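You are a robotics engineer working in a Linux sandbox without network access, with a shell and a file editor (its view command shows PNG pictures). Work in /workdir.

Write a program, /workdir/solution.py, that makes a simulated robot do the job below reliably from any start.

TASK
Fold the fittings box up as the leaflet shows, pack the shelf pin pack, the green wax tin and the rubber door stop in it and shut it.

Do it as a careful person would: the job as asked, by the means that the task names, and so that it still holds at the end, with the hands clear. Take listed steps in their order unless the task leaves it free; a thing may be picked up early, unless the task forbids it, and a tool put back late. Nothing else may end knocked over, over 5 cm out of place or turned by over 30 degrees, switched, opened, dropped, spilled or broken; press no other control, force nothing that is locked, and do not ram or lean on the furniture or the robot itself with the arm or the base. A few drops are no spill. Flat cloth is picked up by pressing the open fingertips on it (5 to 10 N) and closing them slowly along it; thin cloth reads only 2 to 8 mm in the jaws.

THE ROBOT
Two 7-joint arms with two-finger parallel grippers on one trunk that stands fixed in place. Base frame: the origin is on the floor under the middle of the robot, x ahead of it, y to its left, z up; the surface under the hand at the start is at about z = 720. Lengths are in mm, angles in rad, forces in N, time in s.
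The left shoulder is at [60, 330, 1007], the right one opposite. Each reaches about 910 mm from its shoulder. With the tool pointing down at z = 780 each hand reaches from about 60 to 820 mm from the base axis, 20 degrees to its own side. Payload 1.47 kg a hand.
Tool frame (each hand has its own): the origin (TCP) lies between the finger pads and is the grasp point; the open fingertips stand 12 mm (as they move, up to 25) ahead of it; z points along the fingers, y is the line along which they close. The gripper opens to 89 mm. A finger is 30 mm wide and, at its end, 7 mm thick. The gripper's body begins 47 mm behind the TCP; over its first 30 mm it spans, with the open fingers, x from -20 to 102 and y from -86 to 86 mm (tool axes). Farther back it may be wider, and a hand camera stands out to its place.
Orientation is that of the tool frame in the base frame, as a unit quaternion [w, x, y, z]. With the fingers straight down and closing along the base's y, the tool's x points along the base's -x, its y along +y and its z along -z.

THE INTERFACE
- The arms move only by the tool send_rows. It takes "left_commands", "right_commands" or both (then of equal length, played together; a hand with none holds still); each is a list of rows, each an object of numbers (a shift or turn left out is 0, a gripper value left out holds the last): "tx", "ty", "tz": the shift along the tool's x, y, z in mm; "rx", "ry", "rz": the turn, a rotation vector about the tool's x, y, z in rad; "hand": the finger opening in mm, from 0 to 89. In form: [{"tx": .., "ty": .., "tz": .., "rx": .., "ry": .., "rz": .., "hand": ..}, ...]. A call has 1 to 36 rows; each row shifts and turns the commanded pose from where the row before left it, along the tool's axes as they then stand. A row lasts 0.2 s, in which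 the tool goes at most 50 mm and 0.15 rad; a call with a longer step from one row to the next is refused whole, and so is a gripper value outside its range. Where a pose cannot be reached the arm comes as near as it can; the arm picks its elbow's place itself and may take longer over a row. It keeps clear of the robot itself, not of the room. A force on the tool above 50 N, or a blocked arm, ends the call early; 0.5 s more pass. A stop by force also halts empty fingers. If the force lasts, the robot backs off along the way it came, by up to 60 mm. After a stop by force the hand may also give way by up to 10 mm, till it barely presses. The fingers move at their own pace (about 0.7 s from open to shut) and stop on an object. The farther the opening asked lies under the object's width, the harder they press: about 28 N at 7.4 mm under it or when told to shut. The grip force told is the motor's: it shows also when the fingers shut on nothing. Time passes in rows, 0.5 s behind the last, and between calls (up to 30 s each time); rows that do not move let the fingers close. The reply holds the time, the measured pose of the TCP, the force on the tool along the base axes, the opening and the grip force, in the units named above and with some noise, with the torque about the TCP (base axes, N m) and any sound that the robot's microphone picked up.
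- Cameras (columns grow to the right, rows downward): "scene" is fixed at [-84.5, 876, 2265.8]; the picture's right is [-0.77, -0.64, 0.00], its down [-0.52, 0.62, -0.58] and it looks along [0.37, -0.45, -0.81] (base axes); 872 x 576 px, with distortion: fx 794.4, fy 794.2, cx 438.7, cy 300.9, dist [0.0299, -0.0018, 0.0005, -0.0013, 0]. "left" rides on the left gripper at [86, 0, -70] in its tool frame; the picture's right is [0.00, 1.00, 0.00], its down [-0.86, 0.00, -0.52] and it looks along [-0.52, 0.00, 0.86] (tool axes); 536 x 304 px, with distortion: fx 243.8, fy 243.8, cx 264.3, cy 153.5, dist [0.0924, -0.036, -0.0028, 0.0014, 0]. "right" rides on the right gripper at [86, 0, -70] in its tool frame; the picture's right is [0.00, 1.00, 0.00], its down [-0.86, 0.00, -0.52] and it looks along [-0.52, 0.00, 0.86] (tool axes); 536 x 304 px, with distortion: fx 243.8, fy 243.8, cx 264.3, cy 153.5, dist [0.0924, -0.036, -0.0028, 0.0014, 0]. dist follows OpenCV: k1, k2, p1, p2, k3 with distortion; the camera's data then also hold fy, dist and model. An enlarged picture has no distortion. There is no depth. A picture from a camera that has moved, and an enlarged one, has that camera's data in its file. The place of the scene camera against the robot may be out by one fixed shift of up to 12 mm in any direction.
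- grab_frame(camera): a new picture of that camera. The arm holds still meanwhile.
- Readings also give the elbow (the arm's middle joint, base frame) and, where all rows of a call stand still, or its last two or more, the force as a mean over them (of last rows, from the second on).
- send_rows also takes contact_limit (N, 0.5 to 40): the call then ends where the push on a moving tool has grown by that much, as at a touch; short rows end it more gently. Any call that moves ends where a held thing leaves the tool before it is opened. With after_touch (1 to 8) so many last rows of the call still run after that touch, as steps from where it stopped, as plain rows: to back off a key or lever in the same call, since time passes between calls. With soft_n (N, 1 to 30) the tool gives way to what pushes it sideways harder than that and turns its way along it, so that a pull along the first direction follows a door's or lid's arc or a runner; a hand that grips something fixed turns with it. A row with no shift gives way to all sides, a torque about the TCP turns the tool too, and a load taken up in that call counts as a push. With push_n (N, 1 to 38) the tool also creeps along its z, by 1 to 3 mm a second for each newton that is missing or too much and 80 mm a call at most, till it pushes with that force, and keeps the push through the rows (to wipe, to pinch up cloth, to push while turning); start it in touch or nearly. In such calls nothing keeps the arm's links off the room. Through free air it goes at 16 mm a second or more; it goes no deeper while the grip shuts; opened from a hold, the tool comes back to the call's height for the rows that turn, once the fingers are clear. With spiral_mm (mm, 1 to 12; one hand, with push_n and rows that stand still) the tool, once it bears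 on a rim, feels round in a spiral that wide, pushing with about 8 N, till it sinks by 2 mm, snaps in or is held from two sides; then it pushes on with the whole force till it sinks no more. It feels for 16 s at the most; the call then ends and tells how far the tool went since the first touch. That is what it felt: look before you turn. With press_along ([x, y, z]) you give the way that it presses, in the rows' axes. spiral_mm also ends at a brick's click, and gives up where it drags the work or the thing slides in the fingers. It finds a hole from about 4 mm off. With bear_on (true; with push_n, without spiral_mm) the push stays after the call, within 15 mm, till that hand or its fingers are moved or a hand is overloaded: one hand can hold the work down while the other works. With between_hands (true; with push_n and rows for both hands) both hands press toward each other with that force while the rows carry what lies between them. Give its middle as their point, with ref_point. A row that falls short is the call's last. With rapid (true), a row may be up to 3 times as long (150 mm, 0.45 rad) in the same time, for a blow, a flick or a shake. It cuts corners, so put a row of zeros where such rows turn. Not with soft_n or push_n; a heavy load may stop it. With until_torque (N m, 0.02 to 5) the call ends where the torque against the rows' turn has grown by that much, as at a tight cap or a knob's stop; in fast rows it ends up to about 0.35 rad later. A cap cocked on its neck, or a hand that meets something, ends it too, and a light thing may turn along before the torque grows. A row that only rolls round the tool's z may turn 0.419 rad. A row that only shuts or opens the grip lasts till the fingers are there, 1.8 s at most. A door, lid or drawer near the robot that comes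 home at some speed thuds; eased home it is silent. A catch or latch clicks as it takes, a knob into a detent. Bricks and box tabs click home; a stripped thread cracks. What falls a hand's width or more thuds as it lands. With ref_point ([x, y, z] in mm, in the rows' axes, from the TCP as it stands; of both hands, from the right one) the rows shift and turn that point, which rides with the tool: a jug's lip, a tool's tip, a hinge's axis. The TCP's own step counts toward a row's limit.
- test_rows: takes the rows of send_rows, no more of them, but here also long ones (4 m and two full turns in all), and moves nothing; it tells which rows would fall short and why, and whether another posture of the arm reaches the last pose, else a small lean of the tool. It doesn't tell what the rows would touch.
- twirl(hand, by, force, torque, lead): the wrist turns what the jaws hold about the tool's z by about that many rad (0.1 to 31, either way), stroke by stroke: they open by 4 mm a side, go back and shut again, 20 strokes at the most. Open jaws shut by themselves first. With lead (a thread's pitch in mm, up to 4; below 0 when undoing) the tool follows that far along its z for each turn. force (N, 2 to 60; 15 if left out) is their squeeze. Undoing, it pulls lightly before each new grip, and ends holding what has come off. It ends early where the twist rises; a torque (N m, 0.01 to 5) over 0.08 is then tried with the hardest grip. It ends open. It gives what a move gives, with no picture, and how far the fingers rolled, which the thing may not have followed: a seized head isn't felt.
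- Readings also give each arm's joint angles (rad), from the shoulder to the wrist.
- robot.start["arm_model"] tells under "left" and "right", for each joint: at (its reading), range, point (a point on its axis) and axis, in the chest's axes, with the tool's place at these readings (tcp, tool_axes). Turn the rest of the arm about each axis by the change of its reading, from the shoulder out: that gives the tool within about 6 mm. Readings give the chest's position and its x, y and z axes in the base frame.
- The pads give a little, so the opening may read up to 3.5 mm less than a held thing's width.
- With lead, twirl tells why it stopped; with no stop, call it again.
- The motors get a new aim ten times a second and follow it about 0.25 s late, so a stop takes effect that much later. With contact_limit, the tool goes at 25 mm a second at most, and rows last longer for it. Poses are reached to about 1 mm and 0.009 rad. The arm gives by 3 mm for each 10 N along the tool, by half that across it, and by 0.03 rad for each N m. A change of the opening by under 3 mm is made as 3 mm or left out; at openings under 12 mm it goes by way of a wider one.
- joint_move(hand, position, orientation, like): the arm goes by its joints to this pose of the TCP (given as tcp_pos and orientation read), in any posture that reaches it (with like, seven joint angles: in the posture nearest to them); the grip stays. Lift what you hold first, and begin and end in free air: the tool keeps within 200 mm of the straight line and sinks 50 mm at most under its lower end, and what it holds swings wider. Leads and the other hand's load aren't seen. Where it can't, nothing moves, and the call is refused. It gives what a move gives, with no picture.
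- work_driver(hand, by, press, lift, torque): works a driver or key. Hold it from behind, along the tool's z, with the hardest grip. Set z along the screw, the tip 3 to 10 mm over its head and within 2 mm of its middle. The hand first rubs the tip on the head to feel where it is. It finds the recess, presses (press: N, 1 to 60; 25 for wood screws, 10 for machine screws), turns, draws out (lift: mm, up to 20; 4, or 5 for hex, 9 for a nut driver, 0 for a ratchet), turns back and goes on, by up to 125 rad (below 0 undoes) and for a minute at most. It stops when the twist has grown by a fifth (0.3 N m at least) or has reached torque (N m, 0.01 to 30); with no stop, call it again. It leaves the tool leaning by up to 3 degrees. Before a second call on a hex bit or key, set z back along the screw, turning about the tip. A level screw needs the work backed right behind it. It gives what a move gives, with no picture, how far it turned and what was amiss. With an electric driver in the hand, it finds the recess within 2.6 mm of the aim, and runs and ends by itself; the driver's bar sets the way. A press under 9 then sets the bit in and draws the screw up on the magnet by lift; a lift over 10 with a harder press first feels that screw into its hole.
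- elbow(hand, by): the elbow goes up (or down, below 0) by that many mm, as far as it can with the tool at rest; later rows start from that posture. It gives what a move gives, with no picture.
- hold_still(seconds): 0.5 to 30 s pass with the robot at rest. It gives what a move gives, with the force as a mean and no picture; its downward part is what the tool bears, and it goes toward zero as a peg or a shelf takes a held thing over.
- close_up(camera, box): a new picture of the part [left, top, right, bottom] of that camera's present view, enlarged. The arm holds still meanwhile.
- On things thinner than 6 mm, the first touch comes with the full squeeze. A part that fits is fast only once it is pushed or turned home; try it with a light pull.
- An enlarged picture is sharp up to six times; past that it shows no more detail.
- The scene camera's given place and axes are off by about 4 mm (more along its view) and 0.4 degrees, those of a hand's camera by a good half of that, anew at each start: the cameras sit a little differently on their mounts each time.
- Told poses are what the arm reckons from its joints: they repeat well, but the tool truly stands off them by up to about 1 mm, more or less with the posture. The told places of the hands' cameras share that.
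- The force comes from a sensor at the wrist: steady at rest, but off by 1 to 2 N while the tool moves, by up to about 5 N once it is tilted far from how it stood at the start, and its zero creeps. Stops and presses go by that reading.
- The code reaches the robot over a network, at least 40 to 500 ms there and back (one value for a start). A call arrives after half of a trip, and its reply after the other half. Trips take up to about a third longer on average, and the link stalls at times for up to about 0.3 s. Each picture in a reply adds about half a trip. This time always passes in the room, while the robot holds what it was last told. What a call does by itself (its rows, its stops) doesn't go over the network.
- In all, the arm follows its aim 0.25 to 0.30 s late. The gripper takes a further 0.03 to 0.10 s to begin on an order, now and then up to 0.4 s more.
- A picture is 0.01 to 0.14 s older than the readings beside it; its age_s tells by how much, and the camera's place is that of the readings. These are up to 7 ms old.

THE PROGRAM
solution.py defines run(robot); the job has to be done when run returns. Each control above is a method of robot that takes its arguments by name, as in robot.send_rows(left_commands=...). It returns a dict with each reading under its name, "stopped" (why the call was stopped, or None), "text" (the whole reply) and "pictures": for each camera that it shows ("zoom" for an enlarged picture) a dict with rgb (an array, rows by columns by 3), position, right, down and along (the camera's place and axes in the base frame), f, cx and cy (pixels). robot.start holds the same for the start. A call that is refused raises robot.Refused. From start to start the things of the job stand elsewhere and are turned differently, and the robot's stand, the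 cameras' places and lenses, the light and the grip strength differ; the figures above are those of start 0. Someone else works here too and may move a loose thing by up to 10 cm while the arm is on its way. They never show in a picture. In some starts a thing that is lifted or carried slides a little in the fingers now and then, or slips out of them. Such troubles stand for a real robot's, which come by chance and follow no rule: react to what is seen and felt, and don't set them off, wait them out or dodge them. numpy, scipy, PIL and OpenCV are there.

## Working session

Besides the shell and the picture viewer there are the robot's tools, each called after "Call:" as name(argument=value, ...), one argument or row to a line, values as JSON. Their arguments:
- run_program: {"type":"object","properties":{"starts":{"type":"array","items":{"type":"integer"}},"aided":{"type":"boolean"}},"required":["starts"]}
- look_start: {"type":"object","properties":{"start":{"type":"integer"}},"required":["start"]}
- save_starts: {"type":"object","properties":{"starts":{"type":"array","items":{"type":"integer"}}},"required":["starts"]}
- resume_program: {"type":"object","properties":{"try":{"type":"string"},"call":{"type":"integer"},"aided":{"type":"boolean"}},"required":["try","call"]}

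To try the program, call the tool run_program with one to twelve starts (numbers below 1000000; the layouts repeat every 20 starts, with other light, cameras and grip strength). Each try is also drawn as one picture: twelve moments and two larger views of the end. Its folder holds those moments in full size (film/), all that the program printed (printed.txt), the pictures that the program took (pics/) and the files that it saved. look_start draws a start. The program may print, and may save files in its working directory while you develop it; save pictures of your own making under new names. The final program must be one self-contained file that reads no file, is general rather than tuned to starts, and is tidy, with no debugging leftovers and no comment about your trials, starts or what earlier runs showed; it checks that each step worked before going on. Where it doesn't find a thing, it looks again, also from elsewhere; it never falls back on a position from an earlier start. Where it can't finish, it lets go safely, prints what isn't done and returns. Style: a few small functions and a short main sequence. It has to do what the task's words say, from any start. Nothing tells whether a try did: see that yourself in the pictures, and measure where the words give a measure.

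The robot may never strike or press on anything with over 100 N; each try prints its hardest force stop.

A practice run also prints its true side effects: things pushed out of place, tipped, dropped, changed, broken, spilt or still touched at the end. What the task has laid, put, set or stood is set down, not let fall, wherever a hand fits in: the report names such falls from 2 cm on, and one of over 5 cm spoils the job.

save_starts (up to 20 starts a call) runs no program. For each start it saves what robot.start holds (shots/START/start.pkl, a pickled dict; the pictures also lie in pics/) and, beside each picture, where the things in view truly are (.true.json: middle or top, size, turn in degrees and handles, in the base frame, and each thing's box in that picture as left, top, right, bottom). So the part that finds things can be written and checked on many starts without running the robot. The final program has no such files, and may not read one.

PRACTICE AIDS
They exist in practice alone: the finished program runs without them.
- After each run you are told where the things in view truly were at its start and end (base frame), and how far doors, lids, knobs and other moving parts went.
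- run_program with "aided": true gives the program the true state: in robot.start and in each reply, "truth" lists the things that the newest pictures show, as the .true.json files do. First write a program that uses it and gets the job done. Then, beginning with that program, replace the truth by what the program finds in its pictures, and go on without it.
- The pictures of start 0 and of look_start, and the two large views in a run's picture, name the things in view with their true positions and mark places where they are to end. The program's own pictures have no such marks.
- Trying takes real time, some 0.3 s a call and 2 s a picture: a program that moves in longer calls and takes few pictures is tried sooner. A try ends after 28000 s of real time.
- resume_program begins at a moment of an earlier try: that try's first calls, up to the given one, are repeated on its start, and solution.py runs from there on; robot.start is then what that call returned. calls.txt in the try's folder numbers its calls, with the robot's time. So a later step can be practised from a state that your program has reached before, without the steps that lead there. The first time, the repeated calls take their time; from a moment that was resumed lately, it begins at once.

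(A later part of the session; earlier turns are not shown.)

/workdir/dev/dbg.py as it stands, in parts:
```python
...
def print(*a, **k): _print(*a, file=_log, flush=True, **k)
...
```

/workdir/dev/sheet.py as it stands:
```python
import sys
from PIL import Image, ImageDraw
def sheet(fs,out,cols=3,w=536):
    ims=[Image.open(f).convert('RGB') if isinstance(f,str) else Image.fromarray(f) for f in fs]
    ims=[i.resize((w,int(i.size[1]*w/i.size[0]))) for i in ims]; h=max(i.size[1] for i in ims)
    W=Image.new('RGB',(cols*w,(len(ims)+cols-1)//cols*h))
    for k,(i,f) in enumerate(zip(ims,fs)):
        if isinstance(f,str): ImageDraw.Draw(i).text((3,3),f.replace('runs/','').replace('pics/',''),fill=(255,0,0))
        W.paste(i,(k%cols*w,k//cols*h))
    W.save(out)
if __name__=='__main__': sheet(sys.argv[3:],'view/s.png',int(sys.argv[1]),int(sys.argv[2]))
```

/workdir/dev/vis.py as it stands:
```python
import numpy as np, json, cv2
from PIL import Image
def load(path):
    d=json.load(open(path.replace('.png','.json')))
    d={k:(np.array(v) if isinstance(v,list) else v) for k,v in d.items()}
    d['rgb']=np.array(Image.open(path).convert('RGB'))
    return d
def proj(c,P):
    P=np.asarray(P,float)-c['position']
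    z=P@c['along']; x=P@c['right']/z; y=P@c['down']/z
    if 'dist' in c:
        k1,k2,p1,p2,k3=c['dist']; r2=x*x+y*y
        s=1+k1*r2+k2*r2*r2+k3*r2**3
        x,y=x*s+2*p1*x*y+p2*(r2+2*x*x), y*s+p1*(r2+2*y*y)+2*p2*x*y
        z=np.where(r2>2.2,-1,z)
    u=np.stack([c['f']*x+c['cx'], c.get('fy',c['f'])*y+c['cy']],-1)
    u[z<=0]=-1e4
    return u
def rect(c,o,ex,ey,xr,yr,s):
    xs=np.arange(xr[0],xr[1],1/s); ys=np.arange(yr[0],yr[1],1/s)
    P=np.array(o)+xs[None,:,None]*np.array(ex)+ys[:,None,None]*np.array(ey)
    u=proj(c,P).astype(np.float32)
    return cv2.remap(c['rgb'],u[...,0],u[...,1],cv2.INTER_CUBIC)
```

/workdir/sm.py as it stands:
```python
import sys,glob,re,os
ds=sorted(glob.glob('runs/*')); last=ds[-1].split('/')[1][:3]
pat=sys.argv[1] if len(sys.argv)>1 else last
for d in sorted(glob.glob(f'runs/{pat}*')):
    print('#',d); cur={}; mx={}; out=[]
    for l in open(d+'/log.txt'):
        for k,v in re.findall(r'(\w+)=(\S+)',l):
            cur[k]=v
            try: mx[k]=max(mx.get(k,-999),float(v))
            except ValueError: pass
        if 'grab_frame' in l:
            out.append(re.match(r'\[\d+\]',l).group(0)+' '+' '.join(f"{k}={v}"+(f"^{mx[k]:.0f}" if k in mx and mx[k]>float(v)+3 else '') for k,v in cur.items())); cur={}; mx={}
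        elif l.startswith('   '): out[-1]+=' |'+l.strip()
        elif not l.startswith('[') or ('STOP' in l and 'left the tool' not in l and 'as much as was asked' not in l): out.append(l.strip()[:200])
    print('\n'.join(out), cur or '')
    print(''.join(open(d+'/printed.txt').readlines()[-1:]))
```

```bash
cd /workdir; ls runs | tail -12; python3 sm.py 080_start15 | cut -c1-230; python3 sm.py 080_start11 | cut -c1-230
```

```text
075_start9
076_start9
077_start15
077_start5
077_start7
077_start9
078_start9
079_start5
080_start11
080_start15
080_start19
080_start5
# runs/080_start15
[5] box=(592,-46,722,193,0) pack=(488,175,733,3,0) tin=(695,179,732,252,0) stop=(739,300,735,87,0) |fit 0.65 err [ 5.6 -2. ] 0.4
[8]  |fit 0.82 err [ 5.6 -1.6] 0.3
[13]  |spot pack 0.87 err [4. 5.] 0 |spot tin 0.64 err [-1.  3.]
[16]  |spot pack 0.86 err [4. 5.] 0 |spot tin 0.81 err [3. 5.] |spot stop 0.72 err [-3. -2.]
[21]  |fit 0.82 err [ 6.  -1.6] 0.3
[43] box=(604,-163,722,184,0) |fit 0.85 err [ 5.6 -0.6] -0.4
[46]  |fit 0.87 err [ 5.6 -1. ] -0.6
[51]  |fit 0.87 err [-4.4 -2. ] -0.4
[84] Rside=84^161 Rback_ear=-44 Rfront_ear=-44 |fit 0.79 err [ 0.  -1.6] 0.1 near_side:81/84 near_front_ear:-43/-43 near_back_ear:-43/-44
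[122] Lside=83^160 box=(604,-162,721,183,0) Lback_ear=-44^-23 Lfront_ear=-42^-23 |fit 0.80 err [ 0. -2.] -0.1 far_side:84/83 far_front_ear:-42/-42 far_back_ear:-43/-44
[157] Rfront_ear=90^169 Rside=91 Rback_ear=88^168 |fit 0.79 err [ 1. -2.] -0.1 near_side:88/91 near_front_ear:91/90 near_back_ear:90/88 |>> right hand out of reach, approached as far as the arm can: row 17 (row 17: the arm is stre
Trying to fold the far ears in: the right hand cannot reach [753. -78. 800.] |>> right hand out of reach, approached as far as the arm can: row 3 (row 3: the arm is stretched; short by 7.0 mm and 0.0 rad) |>> right hand out of rea
<run_path>.Trouble: the right hand cannot reach [ 716. -118.  870.]

# runs/080_start11
[5] box=(555,-116,722,204,0) pack=(438,127,733,346,0) tin=(625,112,732,50,0) stop=(528,71,737,77,7) |fit 0.75 err [-7.  -3.4] -0.1
[10]  |spot pack 0.87 err [6. 1.] -1 |spot tin 0.82 err [7. 2.] |spot stop 0.82 err [4. 3.]
[13]  |spot pack 0.85 err [6. 1.] -1 |spot tin 0.83 err [5. 2.] |spot stop 0.85 err [6. 3.]
[16]  |spot stop 0.85 err [ 2. -3.]
[26] stop=(554,170,735,64,0) |spot pack 0.87 err [6. 1.] -1 |spot tin 0.82 err [7. 2.] |spot stop 0.86 err [4. 0.]
[29]  |spot pack 0.85 err [6. 1.] -1 |spot tin 0.83 err [5. 2.] |spot stop 0.85 err [6. 0.]
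[34]  |fit 0.80 err [-6.4 -3. ] -0.3
[57] box=(557,-175,722,186,0) |fit 0.91 err [-6.4 -3. ] 0.1
[79] box=(556,-175,722,182,0) |fit 0.89 err [-6.4 -3.4] 0.0
[84]  |fit 0.89 err [1.2 5.2] 0.2
[118] Rside=84^161 Rback_ear=-44 Rfront_ear=-43 box=(558,-174,721,183,0) |fit 0.87 err [-3.  1.] 0.6 near_side:82/84 near_front_ear:-42/-43 near_back_ear:-45/-44
[153] box=(556,-175,721,182,0) Lside=84^161 Lback_ear=-44^-27 Lfront_ear=-44^-28 |fit 0.86 err [-2.6  1. ] 0.4 far_side:84/84 far_front_ear:-45/-44 far_back_ear:-44/-44
[188] Rfront_ear=89^171 Rside=91 Rback_ear=89^172 box=(554,-176,722,181,0) |fit 0.86 err [-2.6  2. ] 0.3 near_side:90/90 near_front_ear:90/89 near_back_ear:94/89
[223] Lfront_ear=90^172 Lside=91 Lback_ear=89^169 box=(552,-176,722,181,0) |fit 0.88 err [-2.6  1. ] -0.0 far_side:91/91 far_front_ear:90/90 far_back_ear:90/89
felt [0.  1.3 0.2] |>> heard: click, click
[278] inner_wall=87^110 wall_top=92^98 front_wall=90 Rfront_ear=90 box=(554,-178,722,181,0) |fit 0.82 err [-3.   2.4] 0.3 front_wall:90/89
clicks 2
[289] inner_wall=88 wall_top=91 box=(545,-19,722,180,0) |fit 0.72 err [-3.   1.4] 0.3
[292]  |fit 0.83 err [-3.4  2. ] 0.4
[325] Rlid_wing=93^172 |fit 0.82 err [-3.   2.6] -0.3 near_wing:93/93
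[358] box=(546,-21,722,180,0) Llid_wing=94^172 |fit 0.82 err [-4.  3.] 0.1 far_wing:95/94
[387] lid_flap=54^106 |fit 0.70 err [-4.   2.4] 0.1 flap:46/54
[392]  |spot pack 0.88 err [6. 1.] -1
[395]  |spot pack 0.85 err [6. 1.] -1
[398]  |spot pack 0.81 err [ 4. -1.] -1
[410] pack=(585,-11,736,270,0) |fit 0.72 err [-4.   2.6] 0.1 |spot pack 0.65 err [-1. -1.] 0
[415]  |spot tin 0.82 err [7. 2.]
[418]  |spot tin 0.84 err [5. 2.]
[421]  |spot tin 0.78 err [ 3. -2.]
[433] tin=(500,12,735,56,0) |fit 0.70 err [-4.  2.] 0.1 |spot tin 0.76 err [-2.  2.]
[438]  |spot stop 0.86 err [4. 0.]
[441]  |spot stop 0.85 err [6. 2.]
[444]  |spot stop 0.88 err [ 0. -6.]
[456] stop=(500,-42,738,64,0) |fit 0.68 err [-4.  2.] 0.2 |spot stop 0.76 err [-2.  2.]
[500] front_wall=89 Rlid_wing=89 lid=94 back_wall=87^91 Lback_ear=89 box=(546,-18,721,180,0) pack=(585,-9,736,271,0) tin=(499,15,735,57,0) stop=(500,-39,738,64,0) lid_flap=86^103 |fit 0.63 err [-3.4  1.8] 0.2 back_wall:86/87 lid:9
[505]  |fit 0.63 err [-5.4  3.8] -0.1 back_wall:92/87 lid:90/94
The box is folded, packed and shut. 
```

```bash
cd /workdir; ls runs/080_start15 runs/080_start15/film; grep -v "travel:\|stand_by" runs/080_start15/log.txt | tail -30 | cut -c1-260; cat dev/lay.py; ls shots
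```

```text
runs/080_start15:
calls.txt
film
film.png
log.txt
pics
printed.txt
solution.py
truth_005.json
truth_008.json
truth_013.json
truth_016.json
truth_021.json
truth_043.json
truth_046.json
truth_051.json
truth_084.json
truth_122.json
truth_157.json

runs/080_start15/film:
00_0s.png
01_18s.png
02_44s.png
03_69s.png
04_91s.png
05_111s.png
06_143s.png
07_172s.png
08_216s.png
09_257s.png
10_327s.png
11_382s.png
[122] look:750<raise_side:976 grab_frame  
   fit 0.80 err [ 0. -2.] -0.1 far_side:84/83 far_front_ear:-42/-42 far_back_ear:-43/-44
[128] hold:282<action:983 L(0,-150,13.0) F(0,0,0)   
[129] hold:283<action:983 L(-0,-149,3.9) F(1,-0,12)   
[130] press:275<hold:284 L(-0,-149,3.5) F(0,-2,27)   
[131] press:275<hold:284 L(-0,-149,3.5) F(-1,0,29)   
[135] fold_ear:410<action:986 L(-0,-149,3.5) F(-1,0,29) R(146,-76,12.0) F(0,0,0)   
[136] fold_ear:411<action:986 L(-0,-149,3.5) F(-1,0,29) R(99,-43,22.3) F(-0,0,1) w12.4  Rfront_ear=169 Rside=87 
[137] fold_ear:413<action:986 L(-0,-149,3.5) F(-1,0,29) R(111,-92,75.8) F(0,0,1) w49.6  Rfront_ear=90 Rside=84 
[142] fold_ear:410<action:986 L(-0,-149,3.5) F(-1,0,29) R(146,80,11.3) F(-0,0,0)   
[143] fold_ear:411<action:986 L(-0,-149,3.5) F(-1,0,29) R(98,47,22.3) F(-0,1,-0) w12.0  Rback_ear=168 Rside=86 
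[144] fold_ear:413<action:986 L(-0,-149,3.5) F(-1,0,29) R(111,96,76.1) F(0,0,-0) w49.6  Rback_ear=88 Rside=82 
[149] set_upright:381<action:987 L(-0,-149,3.5) F(-1,1,29) R(101,2,15.2) F(0,-2,0) w2.7  Rside=91 
[150] set_upright:382<action:987 L(-0,-149,3.5) F(-1,0,29) R(100,2,66.7) F(-0,0,0) w30.0   
[151] release:289<action:988 L(-1,-148,115.1) F(0,-0,-0)   
[157] look:750<fold_ears:990 grab_frame  
   fit 0.79 err [ 1. -2.] -0.1 near_side:88/91 near_front_ear:91/90 near_back_ear:90/88
[163] hold:282<action:983 L(-0,-150,12.8) F(-0,-0,0)   
[164] hold:283<action:983 L(-1,-149,3.8) F(-0,1,10)   
[165] press:275<hold:284 L(-1,-149,3.4) F(1,-3,28)   
[166] press:275<hold:284 L(-1,-149,3.4) F(0,-2,29)   
   >> right hand out of reach, approached as far as the arm can: row 17 (row 17: the arm is stretched; short by 6.0 mm and 0.017 rad)
Trying to fold the far ears in: the right hand cannot reach [753. -78. 800.]
[168] release:289<let_go:765 L(-1,-149,150.1) F(-0,-0,-0)   
[169] let_go:764<fold_ears:990 R(-115,-38,93.2) F(0,0,0) w23.9   
[170] release:289<let_go:765 R(-114,-38,103.5) F(0,0,0) w23.9   
   >> right hand out of reach, approached as far as the arm can: row 3 (row 3: the arm is stretched; short by 7.0 mm and 0.0 rad)
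[171] release:289<let_go:765 L(-1,-149,158.4) F(0,-0,-0)   
[172] release:289<let_go:765 R(-111,-37,121.5) F(0,0,0) w23.9   
   >> right hand out of reach, approached as far as the arm can: row 4 (row 4: joint 3 at its end (1 is at the shoulder); short by 15.0 mm and 0.0 rad)
import json,glob,numpy as np,cv2
def truth(s):
    T={}
    for f in sorted(glob.glob(f'shots/{s}/pics/*.true.json')):
        d=json.load(open(f)); d=d if isinstance(d,list) else d.get('things',d)
        for t in d: T.setdefault(t['name']+('' if 'cushion' not in t['name'] and 'divider' not in t['name'] else str(t['centre'])),t)
    return T
if __name__=='__main__':
    print(list(truth(0).values())[0])
    for s in range(20):
        T=truth(s); o=[]
        for n in ('fittings box','shelf pin pack','green wax tin','rubber door stop'):
            t=T.get(n); o.append(f"{n.split()[-1]}({t['centre'][0]:.0f},{t['centre'][1]:.0f},{t['yaw']%360:.0f})" if t else n+'?')
        oth=[(n.split('[')[0],int(t['centre'][0]),int(t['centre'][1])) for n,t in T.items() if 'fittings' not in n and n not in ('shelf pin pack','green wax tin','rubber door stop')]
        print(s,' '.join(o),sorted(oth,key=lambda a:a[2])[:2])
0
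1
10
11
12
13
14
15
16
17
18
19
2
3
4
5
6
7
8
9
```

View /workdir/runs/080_start15/film.png

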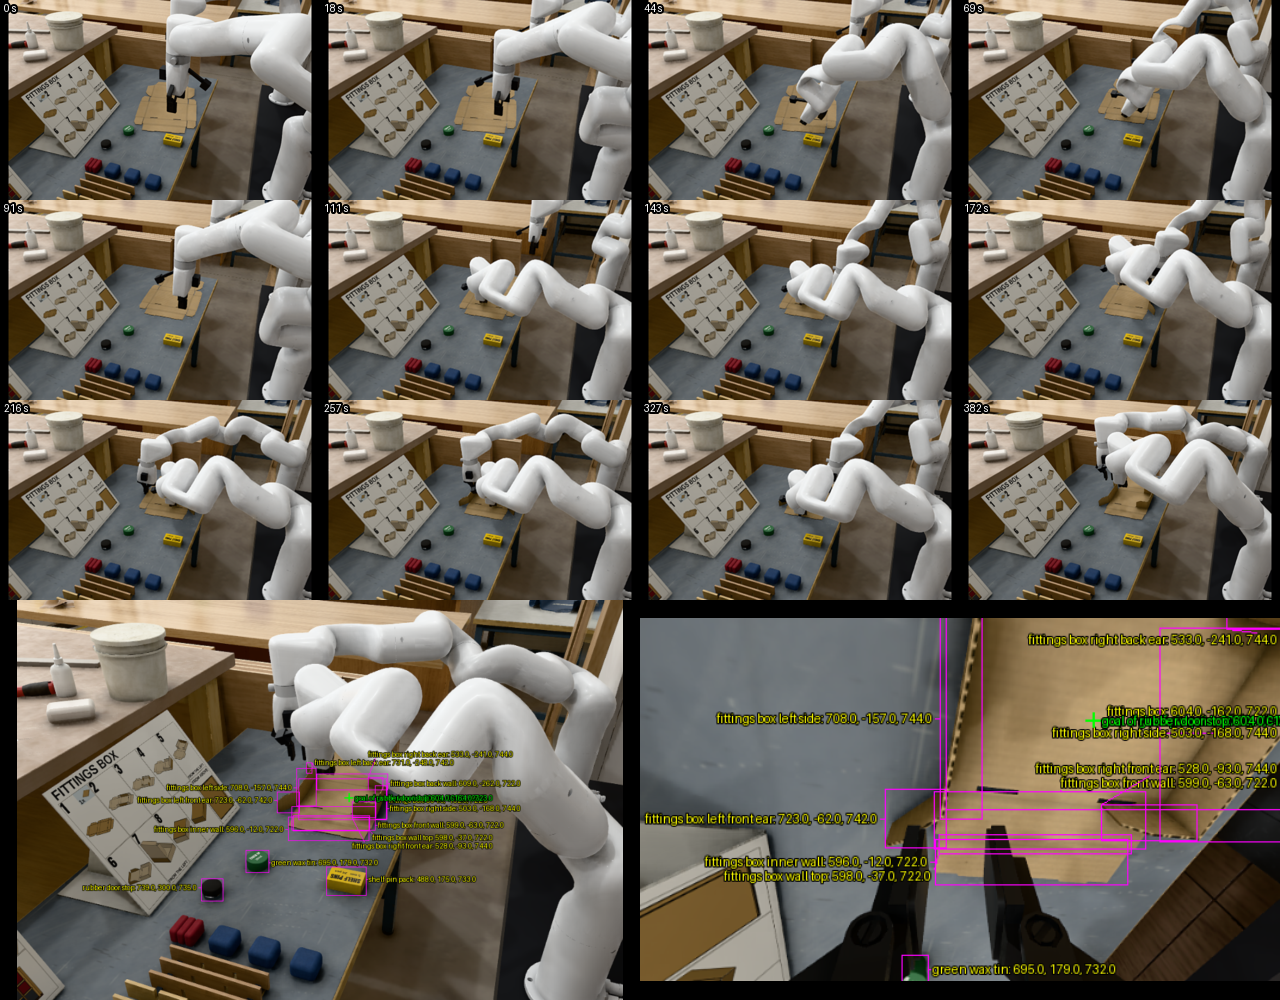

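```bash
cd /workdir; python3 dev/lay.py | cut -c1-220; ls runs/080_start15/pics
```

```text
{'name': 'fittings box', 'centre': [583.0, -12.0, 722.0], 'size': [203.0, 153.0, 3.0], 'yaw': -151.0, 'tilt': 0, 'foot_top_z': [720.0, 723.0], 'box': [-11, 71, 82, 186]}
0 box(583,-12,209) pack(444,225,140) tin(554,244,333) stop(631,231,260) [('watch cushion', 513, 420), ('watch cushion', 433, 420)]
1 box(538,-135,203) pack(634,244,9) tin(458,93,343) stop(559,119,356) [('watch cushion', 433, 370), ('watch cushion', 513, 370)]
2 box(546,-156,222) pack(526,167,266) tin(596,117,168) stop(706,105,51) [('watch cushion', 433, 320), ('watch cushion', 513, 320)]
3 box(575,-118,167) pack(508,137,55) tin(618,196,175) stop(671,111,129) [('watch cushion', 513, 320), ('watch cushion', 433, 320)]
4 box(555,-185,179) pack(597,177,134) tin(422,172,300) stop(457,62,137) [('watch cushion', 513, 320), ('watch cushion', 433, 320)]
5 box(606,-271,213) pack(453,151,316) tin(508,-48,109) stop(540,103,329) [('watch cushion', 513, 270), ('watch cushion', 433, 270)]
6 box(570,-200,138) pack(466,224,266) tin(495,107,203) stop(605,175,129) []
7 box(529,-193,206) pack(536,47,252) tin(590,141,277) stop(423,-34,11) [('watch cushion', 593, 220), ('ring pad', 673, 220)]
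8 box(563,-130,188) pack(653,256,158) tin(443,236,208) stop(737,77,216) [('watch cushion', 433, 420)]
9 box(549,-128,218) pack(640,123,145) tin(544,151,338) stop(432,158,213) [('watch cushion', 433, 370), ('watch cushion', 513, 370)]
10 box(585,-53,194) pack(443,193,151) tin(627,265,248) stop(700,134,247) [('watch cushion', 433, 370), ('watch cushion', 513, 370)]
11 box(555,-116,204) pack(438,127,346) tin(625,112,50) stop(528,71,77) [('watch cushion', 433, 270), ('watch cushion', 513, 270)]
12 box(550,-233,177) pack(697,147,344) tin(442,46,243) stop(620,56,173) [('watch cushion', 433, 220), ('watch cushion', 513, 220)]
13 box(526,-115,211) pack(468,147,344) tin(601,111,359) stop(663,174,178) [('watch cushion', 513, 320), ('watch cushion', 433, 320)]
14 box(567,-125,167) pack(667,194,146) tin(421,196,324) stop(545,135,40) [('watch cushion', 433, 320), ('watch cushion', 513, 320)]
15 box(592,-46,193) pack(488,175,3) tin(695,179,252) stop(739,300,87) [('watch cushion', 483, 420), ('watch cushion', 563, 420)]
16 box(592,-165,193) pack(422,158,59) tin(619,153,218) stop(621,244,327) [('watch cushion', 433, 320), ('watch cushion', 513, 320)]
17 box(563,-133,193) pack(563,199,195) tin(697,119,305) stop(479,114,163) [('watch cushion', 433, 270), ('watch cushion', 513, 270)]
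18 box(608,-254,224) pack(568,54,164) tin(425,180,332) stop(728,185,208) [('watch cushion', 513, 270), ('watch cushion', 433, 270)]
19 box(608,-225,199) pack(480,125,52) tin(459,9,209) stop(673,178,243) [('watch cushion', 513, 270), ('watch cushion', 593, 270)]
000_left.json
000_left.png
000_right.json
000_right.png
000_scene.json
000_scene.png
007_right.json
007_right.png
010_right.json
010_right.png
016_left.json
016_left.png
020_left.json
020_left.png
026_right.json
026_right.png
056_right.json
056_right.png
059_right.json
059_right.png
066_right.json
066_right.png
108_right.json
108_right.png
154_right.json
154_right.png
193_right.json
193_right.png
```

```bash
cd /workdir; grep -l "out of reach" runs/07[0-9]*/log.txt runs/08*/log.txt; grep -B1 -h "out of reach" runs/07[0-9]*/log.txt runs/08*/log.txt | cut -c1-220 | head -40; python3 sm.py 080_start19 | grep -v "spot" | cut -c1-200; python3 sm.py 080_start5 | grep -v "spot" | cut -c1-200
```

```text
runs/077_start15/log.txt
runs/080_start15/log.txt
[49] travel:263<look:736 R(-33,78,275.0) F(-0,-0,-0) w88.8   
   >> right hand out of reach, approached as far as the arm can: row 24 (row 24: the arm is stretched; short by 11.0 mm and 0.105 rad)
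--
[167] travel:263<fold_ear:409 L(-1,-149,3.4) F(1,-2,29) R(-115,-38,93.2) F(0,0,0) w8.8   
   >> right hand out of reach, approached as far as the arm can: row 17 (row 17: the arm is stretched; short by 6.0 mm and 0.017 rad)
--
[170] release:289<let_go:765 R(-114,-38,103.5) F(0,0,0) w23.9   
   >> right hand out of reach, approached as far as the arm can: row 3 (row 3: the arm is stretched; short by 7.0 mm and 0.0 rad)
--
[172] release:289<let_go:765 R(-111,-37,121.5) F(0,0,0) w23.9   
   >> right hand out of reach, approached as far as the arm can: row 4 (row 4: joint 3 at its end (1 is at the shoulder); short by 15.0 mm and 0.0 rad)
# runs/080_start19
[5] box=(608,-225,721,199,0) pack=(480,125,733,52,0) tin=(459,9,732,209,0) stop=(673,178,735,243,0) |fit 0.67 err [-3.  0.] -0.2
[8]  |fit 0.84 err [-3.4 -0.4] -0.2
[37]  |fit 0.84 err [-3.  -0.4] -0.2
[59] box=(566,-188,722,186,0) |fit 0.91 err [-4.  -0.6] -0.5
[81] box=(558,-178,722,182,0) |fit 0.92 err [-3.4 -1. ] -0.0
[86]  |fit 0.92 err [ 1.6 -1.4] -0.0
[122] Rside=83^161 box=(560,-178,721,183,0) Rback_ear=-44 Rfront_ear=-44 |fit 0.87 err [-2. -1.] -0.3 near_side:82/83 near_front_ear:-43/-44 near_back_ear:-44/-44
[156] Lside=84^161 box=(558,-179,721,182,0) Lback_ear=-44^-28 Lfront_ear=-44^-28 |fit 0.85 err [-1.2 -1. ] -0.5 far_side:84/84 far_front_ear:-44/-44 far_back_ear:-43/-44
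[191] Rfront_ear=89^169 Rside=91 Rback_ear=89^169 |fit 0.86 err [-0.6 -1. ] 0.4 near_side:89/91 near_front_ear:92/89 near_back_ear:90/89
[226] Lfront_ear=90^169 Lside=91 Lback_ear=88^168 |fit 0.88 err [-0.6 -1. ] 0.1 far_side:92/91 far_front_ear:88/90 far_back_ear:90/88
felt [-0.  -0.9 -0.4] |>> heard: click, click
[280] front_wall=90 inner_wall=87^109 wall_top=92^98 box=(558,-179,722,181,0) Rfront_ear=90 |fit 0.82 err [-0.4 -0.6] -0.2 front_wall:90/89
clicks 2
[291] inner_wall=88 wall_top=91 box=(548,-21,722,180,0) |fit 0.72 err [-1.  -0.6] 0.1
[294]  |fit 0.81 err [-1.4  0. ] 0.1
[328] Rlid_wing=94^172 |fit 0.80 err [-2.  0.] 0.4 near_wing:93/94
[361] Llid_wing=94^172 |fit 0.80 err [-1.6  0. ] -0.4 far_wing:94/94
[391] lid_flap=54^106 |fit 0.68 err [-1.4 -0.6] -0.2 flap:48/54
[504] Rlid_wing=90 lid=94 Rback_ear=89 back_wall=87^91 Lback_ear=89 box=(548,-20,721,180,0) pack=(588,-16,736,91,0) tin=(505,8,735,219,0) stop=(504,-47,738,243,0) lid_flap=86^102 |fit 0.63 err [-2.  -
[509]  |fit 0.63 err [-0.4 -0.2] 0.1 back_wall:116/87 lid:90/94
The box is folded, packed and shut. 

# runs/080_start5
[5] box=(606,-271,722,213,0) pack=(453,151,733,316,0) tin=(508,-48,732,109,0) stop=(540,103,735,329,0) |fit 0.63 err [-0.4 -0.6] 0.5
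[8]  |fit 0.79 err [-0.6 -1.6] 0.6
Trying to make room for folding: the fingers missed the rubber door stop
[67]  |fit 0.79 err [-1. -1.] 0.4
[90] box=(563,-199,722,189,0) |fit 0.92 err [-1. -2.] -0.3
[93]  |fit 0.88 err [-1.  -1.6] -0.3
[115] box=(557,-179,722,182,0) |fit 0.92 err [-0.4 -1.6] 0.4
[120]  |fit 0.92 err [ 2.2 -3.6] 0.4
[153] Rside=84^161 box=(559,-179,721,183,0) Rback_ear=-44 Rfront_ear=-44 |fit 0.86 err [ 0.  -2.6] 0.2 near_side:82/84 near_front_ear:-43/-44 near_back_ear:-44/-44
[190] Lside=83^160 box=(557,-180,721,182,0) Lback_ear=-44^-25 Lfront_ear=-44^-25 |fit 0.85 err [ 0.4 -2.6] 0.5 far_side:83/83 far_front_ear:-43/-44 far_back_ear:-44/-44
[225] Rfront_ear=89^169 Rside=91 Rback_ear=88^168 front_wall=-1 |fit 0.85 err [ 1.4 -2. ] 0.4 near_side:90/91 near_front_ear:90/89 near_back_ear:90/88
[260] Lfront_ear=92^171 Lside=91 front_wall=0 Lback_ear=91^169 |fit 0.86 err [ 1. -2.] 0.4 far_side:91/91 far_front_ear:91/92 far_back_ear:90/91
felt [-0.  -2.3 -0.3] |>> heard: click, click
[322] front_wall=89 inner_wall=88^109 wall_top=91^98 box=(558,-182,721,182,0) Lfront_ear=90 Rfront_ear=90 |fit 0.81 err [ 0.  -2.4] 0.2 front_wall:88/89
clicks 2
[333] inner_wall=89 wall_top=90 box=(548,-20,722,180,0) |fit 0.71 err [ 0.6 -2.6] 0.1
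[336]  |fit 0.82 err [ 0.6 -2. ] 0.1
[369] Rlid_wing=94^172 |fit 0.81 err [ 1.  -1.4] 0.4 near_wing:93/94
[403] Llid_wing=93^172 |fit 0.81 err [ 1.4 -2. ] -0.2 far_wing:93/93
[432] lid_flap=54^106 |fit 0.70 err [ 2. -1.] -0.2 flap:45/54
[548] front_wall=89 inner_wall=85 wall_top=94 Rlid_wing=90 back_wall=87^91 lid=94 Rback_ear=89 box=(549,-16,721,180,0) pack=(593,-22,736,269,0) tin=(508,6,735,106,0) stop=(508,-49,738,326,0) Lback_ear
[553]  |fit 0.62 err [3.  0.8] -0.1 back_wall:87/87 lid:90/94
The box is folded, packed and shut. 
```

```bash
cd /workdir; for d in runs/07[0-9]* runs/080*; do if [ -f $d/log.txt ]; then python3 - "$d" <<'E'
import sys,re
d=sys.argv[1]; last={}
for l in open(d+'/log.txt'):
    for k,x,y,z in re.findall(r'(pack|tin|stop|box)=\((-?\d+),(-?\d+),(\d+)',l):
        p=(int(x),int(y),int(z))
        if k in last and 'set_down' not in l and 'drag' not in l and 'slide' not in l and abs(p[0]-last[k][0])+abs(p[1]-last[k][1])>12:
            print(d,l[:46],k,last[k],'->',p)
        last[k]=p
E
fi; done; cat runs/080_start5/printed.txt | head -30
```

```text
runs/074_start18 [448] pick_up:794<action:1019 L(-191,-203,60.6 stop (728, 185, 735) -> (734, 238, 735)
runs/074_start9 [451] pick_up:794<action:1019 L(-106,-143,59.8 pack (640, 123, 733) -> (668, 192, 733)
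runs/077_start5 [386] release:289<press_tabs_home:490 R(77,-88 box (564, -178, 721) -> (568, -192, 722)
runs/077_start5 [643] pick_up:792<action:1025 L(-56,-187,60.3) tin (601, 162, 732) -> (549, 139, 732)
runs/077_start5 [725] shut_lid:552<action:1046 L(-0,-61,78.7)  box (548, -12, 721) -> (548, -26, 721)
runs/077_start5 [725] shut_lid:552<action:1046 L(-0,-61,78.7)  pack (591, -21, 736) -> (591, -34, 736)
runs/077_start5 [725] shut_lid:552<action:1046 L(-0,-61,78.7)  tin (507, 7, 735) -> (507, -6, 735)
runs/077_start5 [725] shut_lid:552<action:1046 L(-0,-61,78.7)  stop (508, -46, 738) -> (508, -59, 738)
runs/077_start7 [17] pick_up:792<put_aside:931 L(-112,-216,60. pack (536, 47, 733) -> (505, 99, 733)
runs/077_start9 [514] pick_up:792<action:1025 L(0,-172,60.3) F tin (544, 151, 732) -> (629, 194, 732)
runs/080_start5 [36] pick_up:805<put_aside:945 L(-149,-350,59. stop (540, 103, 735) -> (502, 32, 735)
```

```bash
cd /workdir; cat dev/off.py; cat dev/t4.py | head -40; ls dev; cat runs/080_start19/pics/*left.json | head -30
```

```text
"""offline helpers"""
import sys,glob,json,re,time; sys.path.insert(0,'dev')
src=''.join(open(f'dev/{f}.py').read() for f in ('arm','moves','see'))
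exec(src)
from vis import load
from sheet import sheet
np.set_printoptions(precision=1,suppress=True,linewidth=200)
NM={'near':'right','far':'left'}
def tname(n):
    n=n.replace('near','right').replace('far','left').replace('wing','lid wing').replace('flap','lid flap'); return 'fittings box '+n
def shots(d):
    ps=sorted(p for p in glob.glob(d+'/pics/*.png') if '/000_' not in p); ts=sorted(glob.glob(d+'/truth_*.json'))
    return [(p,json.load(open(t))) for p,t in zip(ps,ts)]
def tfolds(T): return {n:T.get(tname(n),{}).get('now',0) for n in PANELS if n!='base'}
def overlay(c,v,box,folds):
    im=cv2.undistort(c['rgb'],np.array([[c['f'],0,c['cx']],[0,c['fy'],c['cy']],[0,0,1]]),np.array(c['dist']),None,None)
    im=cv2.resize(im,None,fx=2,fy=2,interpolation=cv2.INTER_CUBIC)
    for k in panel_corners(folds):
        cv2.polylines(im,[cv2.convexHull(np.int32((v.pixels(box.world(k))+0.5)*16))],True,(255,0,0),1,cv2.LINE_AA,4)
    return im
from off import *
ims=[]
for d in sys.argv[1:]:
  for p,T in shots(d)[-2:]:
    c=load(p); t0=time.time(); v=View(c); tf=tfolds(T); t=T['fittings box']
    folds={n:90 for n in tf}
    box,f=fit_box(v,Box(*(np.array(t['centre'][:2])+[4,-4]),t['yaw']+1),folds,['back wall','lid'])
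    print(p[5:],'err',box.origin[:2]-t['centre'][:2],f"{wrap(box.yaw-t['yaw']):.1f}",{n:(round(f[n],1),round(tf[n],1)) for n in ['back wall','lid']},f'{time.time()-t0:.1f}s')
    ims.append(overlay(c,v,box,f))
sheet(ims[:4],'view/s.png',2,800)
arm.py
col.py
dbg.py
e.py
j1.py
job.py
job_074.py
job_old.py
kin.py
lay.py
moves.py
moves_074.py
off.py
old
see.py
sheet.py
t1.py
t2.py
t3.py
t4.py
t5.py
t6.py
t7.py
vis.py
{"position": [441.2, 180.9, 1038.1], "right": [-0.0012, 1.0, 0.0008], "down": [0.8555, 0.0005, 0.5177], "along": [0.5177, 0.0014, -0.8556], "f": 243.8, "cx": 264.3, "cy": 153.5, "fy": 243.8, "dist": [0.0924, -0.036, -0.0028, 0.0014, 0], "model": "radial", "age_s": 0.054}{"position": [561.1, 100.1, 1172.8], "right": [0.0052, -1.0, 0.0034], "down": [-0.9815, -0.0045, 0.1915], "along": [-0.1915, -0.0044, -0.9815], "f": 243.8, "cx": 264.3, "cy": 153.5, "fy": 243.8, "dist": [0.0924, -0.036, -0.0028, 0.0014, 0], "model": "radial", "age_s": 0.025}{"position": [640.4, 140.6, 1170.8], "right": [0.005, -1.0, -0.0022], "down": [-0.9807, -0.0054, 0.1953], "along": [-0.1953, 0.0012, -0.9807], "f": 243.8, "cx": 264.3, "cy": 153.5, "fy": 243.8, "dist": [0.0924, -0.036, -0.0028, 0.0014, 0], "model": "radial", "age_s": 0.047}{"position": [457.4, -41.4, 938.7], "right": [-0.9891, 0.1473, 0.0035], "down": [0.1451, 0.9701, 0.1945], "along": [0.0252, 0.193, -0.9809], "f": 243.8, "cx": 264.3, "cy": 153.5, "fy": 243.8, "dist": [0.0924, -0.036, -0.0028, 0.0014, 0], "model": "radial", "age_s": 0.04}{"position": [559.9, 100.2, 1171.1], "right": [-0.0018, -1.0, -0.0006], "down": [-0.9806, 0.0017, 0.1959], "along": [-0.1959, 0.001, -0.9806], "f": 243.8, "cx": 264.3, "cy": 153.5, "fy": 243.8, "dist": [0.0924, -0.036, -0.0028, 0.0014, 0], "model": "radial", "age_s": 0.035}{"position": [639.9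, 141.4, 1171.0], "right": [0.0063, -1.0, 0.0028], "down": [-0.9818, -0.0057, 0.1899], "along": [-0.1899, -0.004, -0.9818], "f": 243.8, "cx": 264.3, "cy": 153.5, "fy": 243.8, "dist": [0.0924, -0.036, -0.0028, 0.0014, 0], "model": "radial", "age_s": 0.024}{"position": [561.1, 103.0, 1170.4], "right": [0.0032, -1.0, 0.0038], "down": [-0.9806, -0.0024, 0.1961], "along": [-0.1961, -0.0043, -0.9806], "f": 243.8, "cx": 264.3, "cy": 153.5, "fy": 243.8, "dist": [0.0924, -0.036, -0.0028, 0.0014, 0], "model": "radial", "age_s": 0.052}{"position": [640.1, 140.4, 1171.2], "right": [-0.0047, -1.0, 0.0039], "down": [-0.9808, 0.0054, 0.1949], "along": [-0.1949, -0.0029, -0.9808], "f": 243.8, "cx": 264.3, "cy": 153.5, "fy": 243.8, "dist": [0.0924, -0.036, -0.0028, 0.0014, 0], "model": "radial", "age_s": 0.041}{"position": [451.0, 86.5, 938.4], "right": [-0.777, 0.6296, -0.0029], "down": [0.617, 0.7623, 0.1954], "along": [0.1253, 0.1499, -0.9808], "f": 243.8, "cx": 264.3, "cy": 153.5, "fy": 243.8, "dist": [0.0924, -0.036, -0.0028, 0.0014, 0], "model": "radial", "age_s": 0.043}{"position": [559.0, 102.0, 1170.4], "right": [0.0022, -1.0, 0.0011], "down": [-0.9818, -0.0019, 0.1899], "along": [-0.1899, -0.0015, -0.9818], "f": 243.8, "cx": 264.3, "cy": 153.5, "fy": 243.8, "dist": [0.0924, -0.036, -0.0028, 0.0014, 0], "model": "radial", "age_s": 0.036}{"position": [640.1, 140.4, 1171.1], "right": [-0.0006, -1.0, 0.0003], "down": [-0.9808, 0.0007, 0.1951], "along": [-0.1951, -0.0002, -0.9808], "f": 243.8, "cx": 264.3, "cy": 153.5, "fy": 243.8, "dist": [0.0924, -0.036, -0.0028, 0.0014, 0], "model": "radial", "age_s": 0.039}{"position": [590.3, 128.7, 938.2], "right": [-0.9999, 0.0149, -0.0042], "down": [0.0138, 0.9814, 0.1916], "along": [0.0069, 0.1915, -0.9815], "f": 243.8, "cx": 264.3, "cy": 153.5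, "fy": 243.8, "dist": [0.0924, -0.036, -0.0028, 0.0014, 0], "model": "radial", "age_s": 0.035}{"position": [561.0, 102.0, 1169.7], "right": [0.0029, -1.0, -0.0019], "down": [-0.9812, -0.0032, 0.193], "along": [-0.193, 0.0014, -0.9812], "f": 243.8, "cx": 264.3, "cy": 153.5, "fy": 243.8, "dist": [0.0924, -0.036, -0.0028, 0.0014, 0], "model": "radial", "age_s": 0.055}{"position": [641.0, 140.2, 1171.2], "right": [0.0059, -1.0, -0.0053], "down": [-0.981, -0.0068, 0.1938], "along": [-0.1938, 0.0041, -0.981], "f": 243.8, "cx": 264.3, "cy": 153.5, "fy": 243.8, "dist": [0.0924, -0.036, -0.0028, 0.0014, 0], "model": "radial", "age_s": 0.024}{"position": [677.2, 127.1, 937.8], "right": [-0.9998, -0.0198, -0.0015], "down": [-0.0197, 0.9824, 0.1862], "along": [-0.0023, 0.1862, -0.9826], "f": 243.8, "cx": 264.3, "cy": 153.5, "fy": 243.8, "dist": [0.0924, -0.036, -0.0028, 0.0014, 0], "model": "radial", "age_s": 0.053}
```

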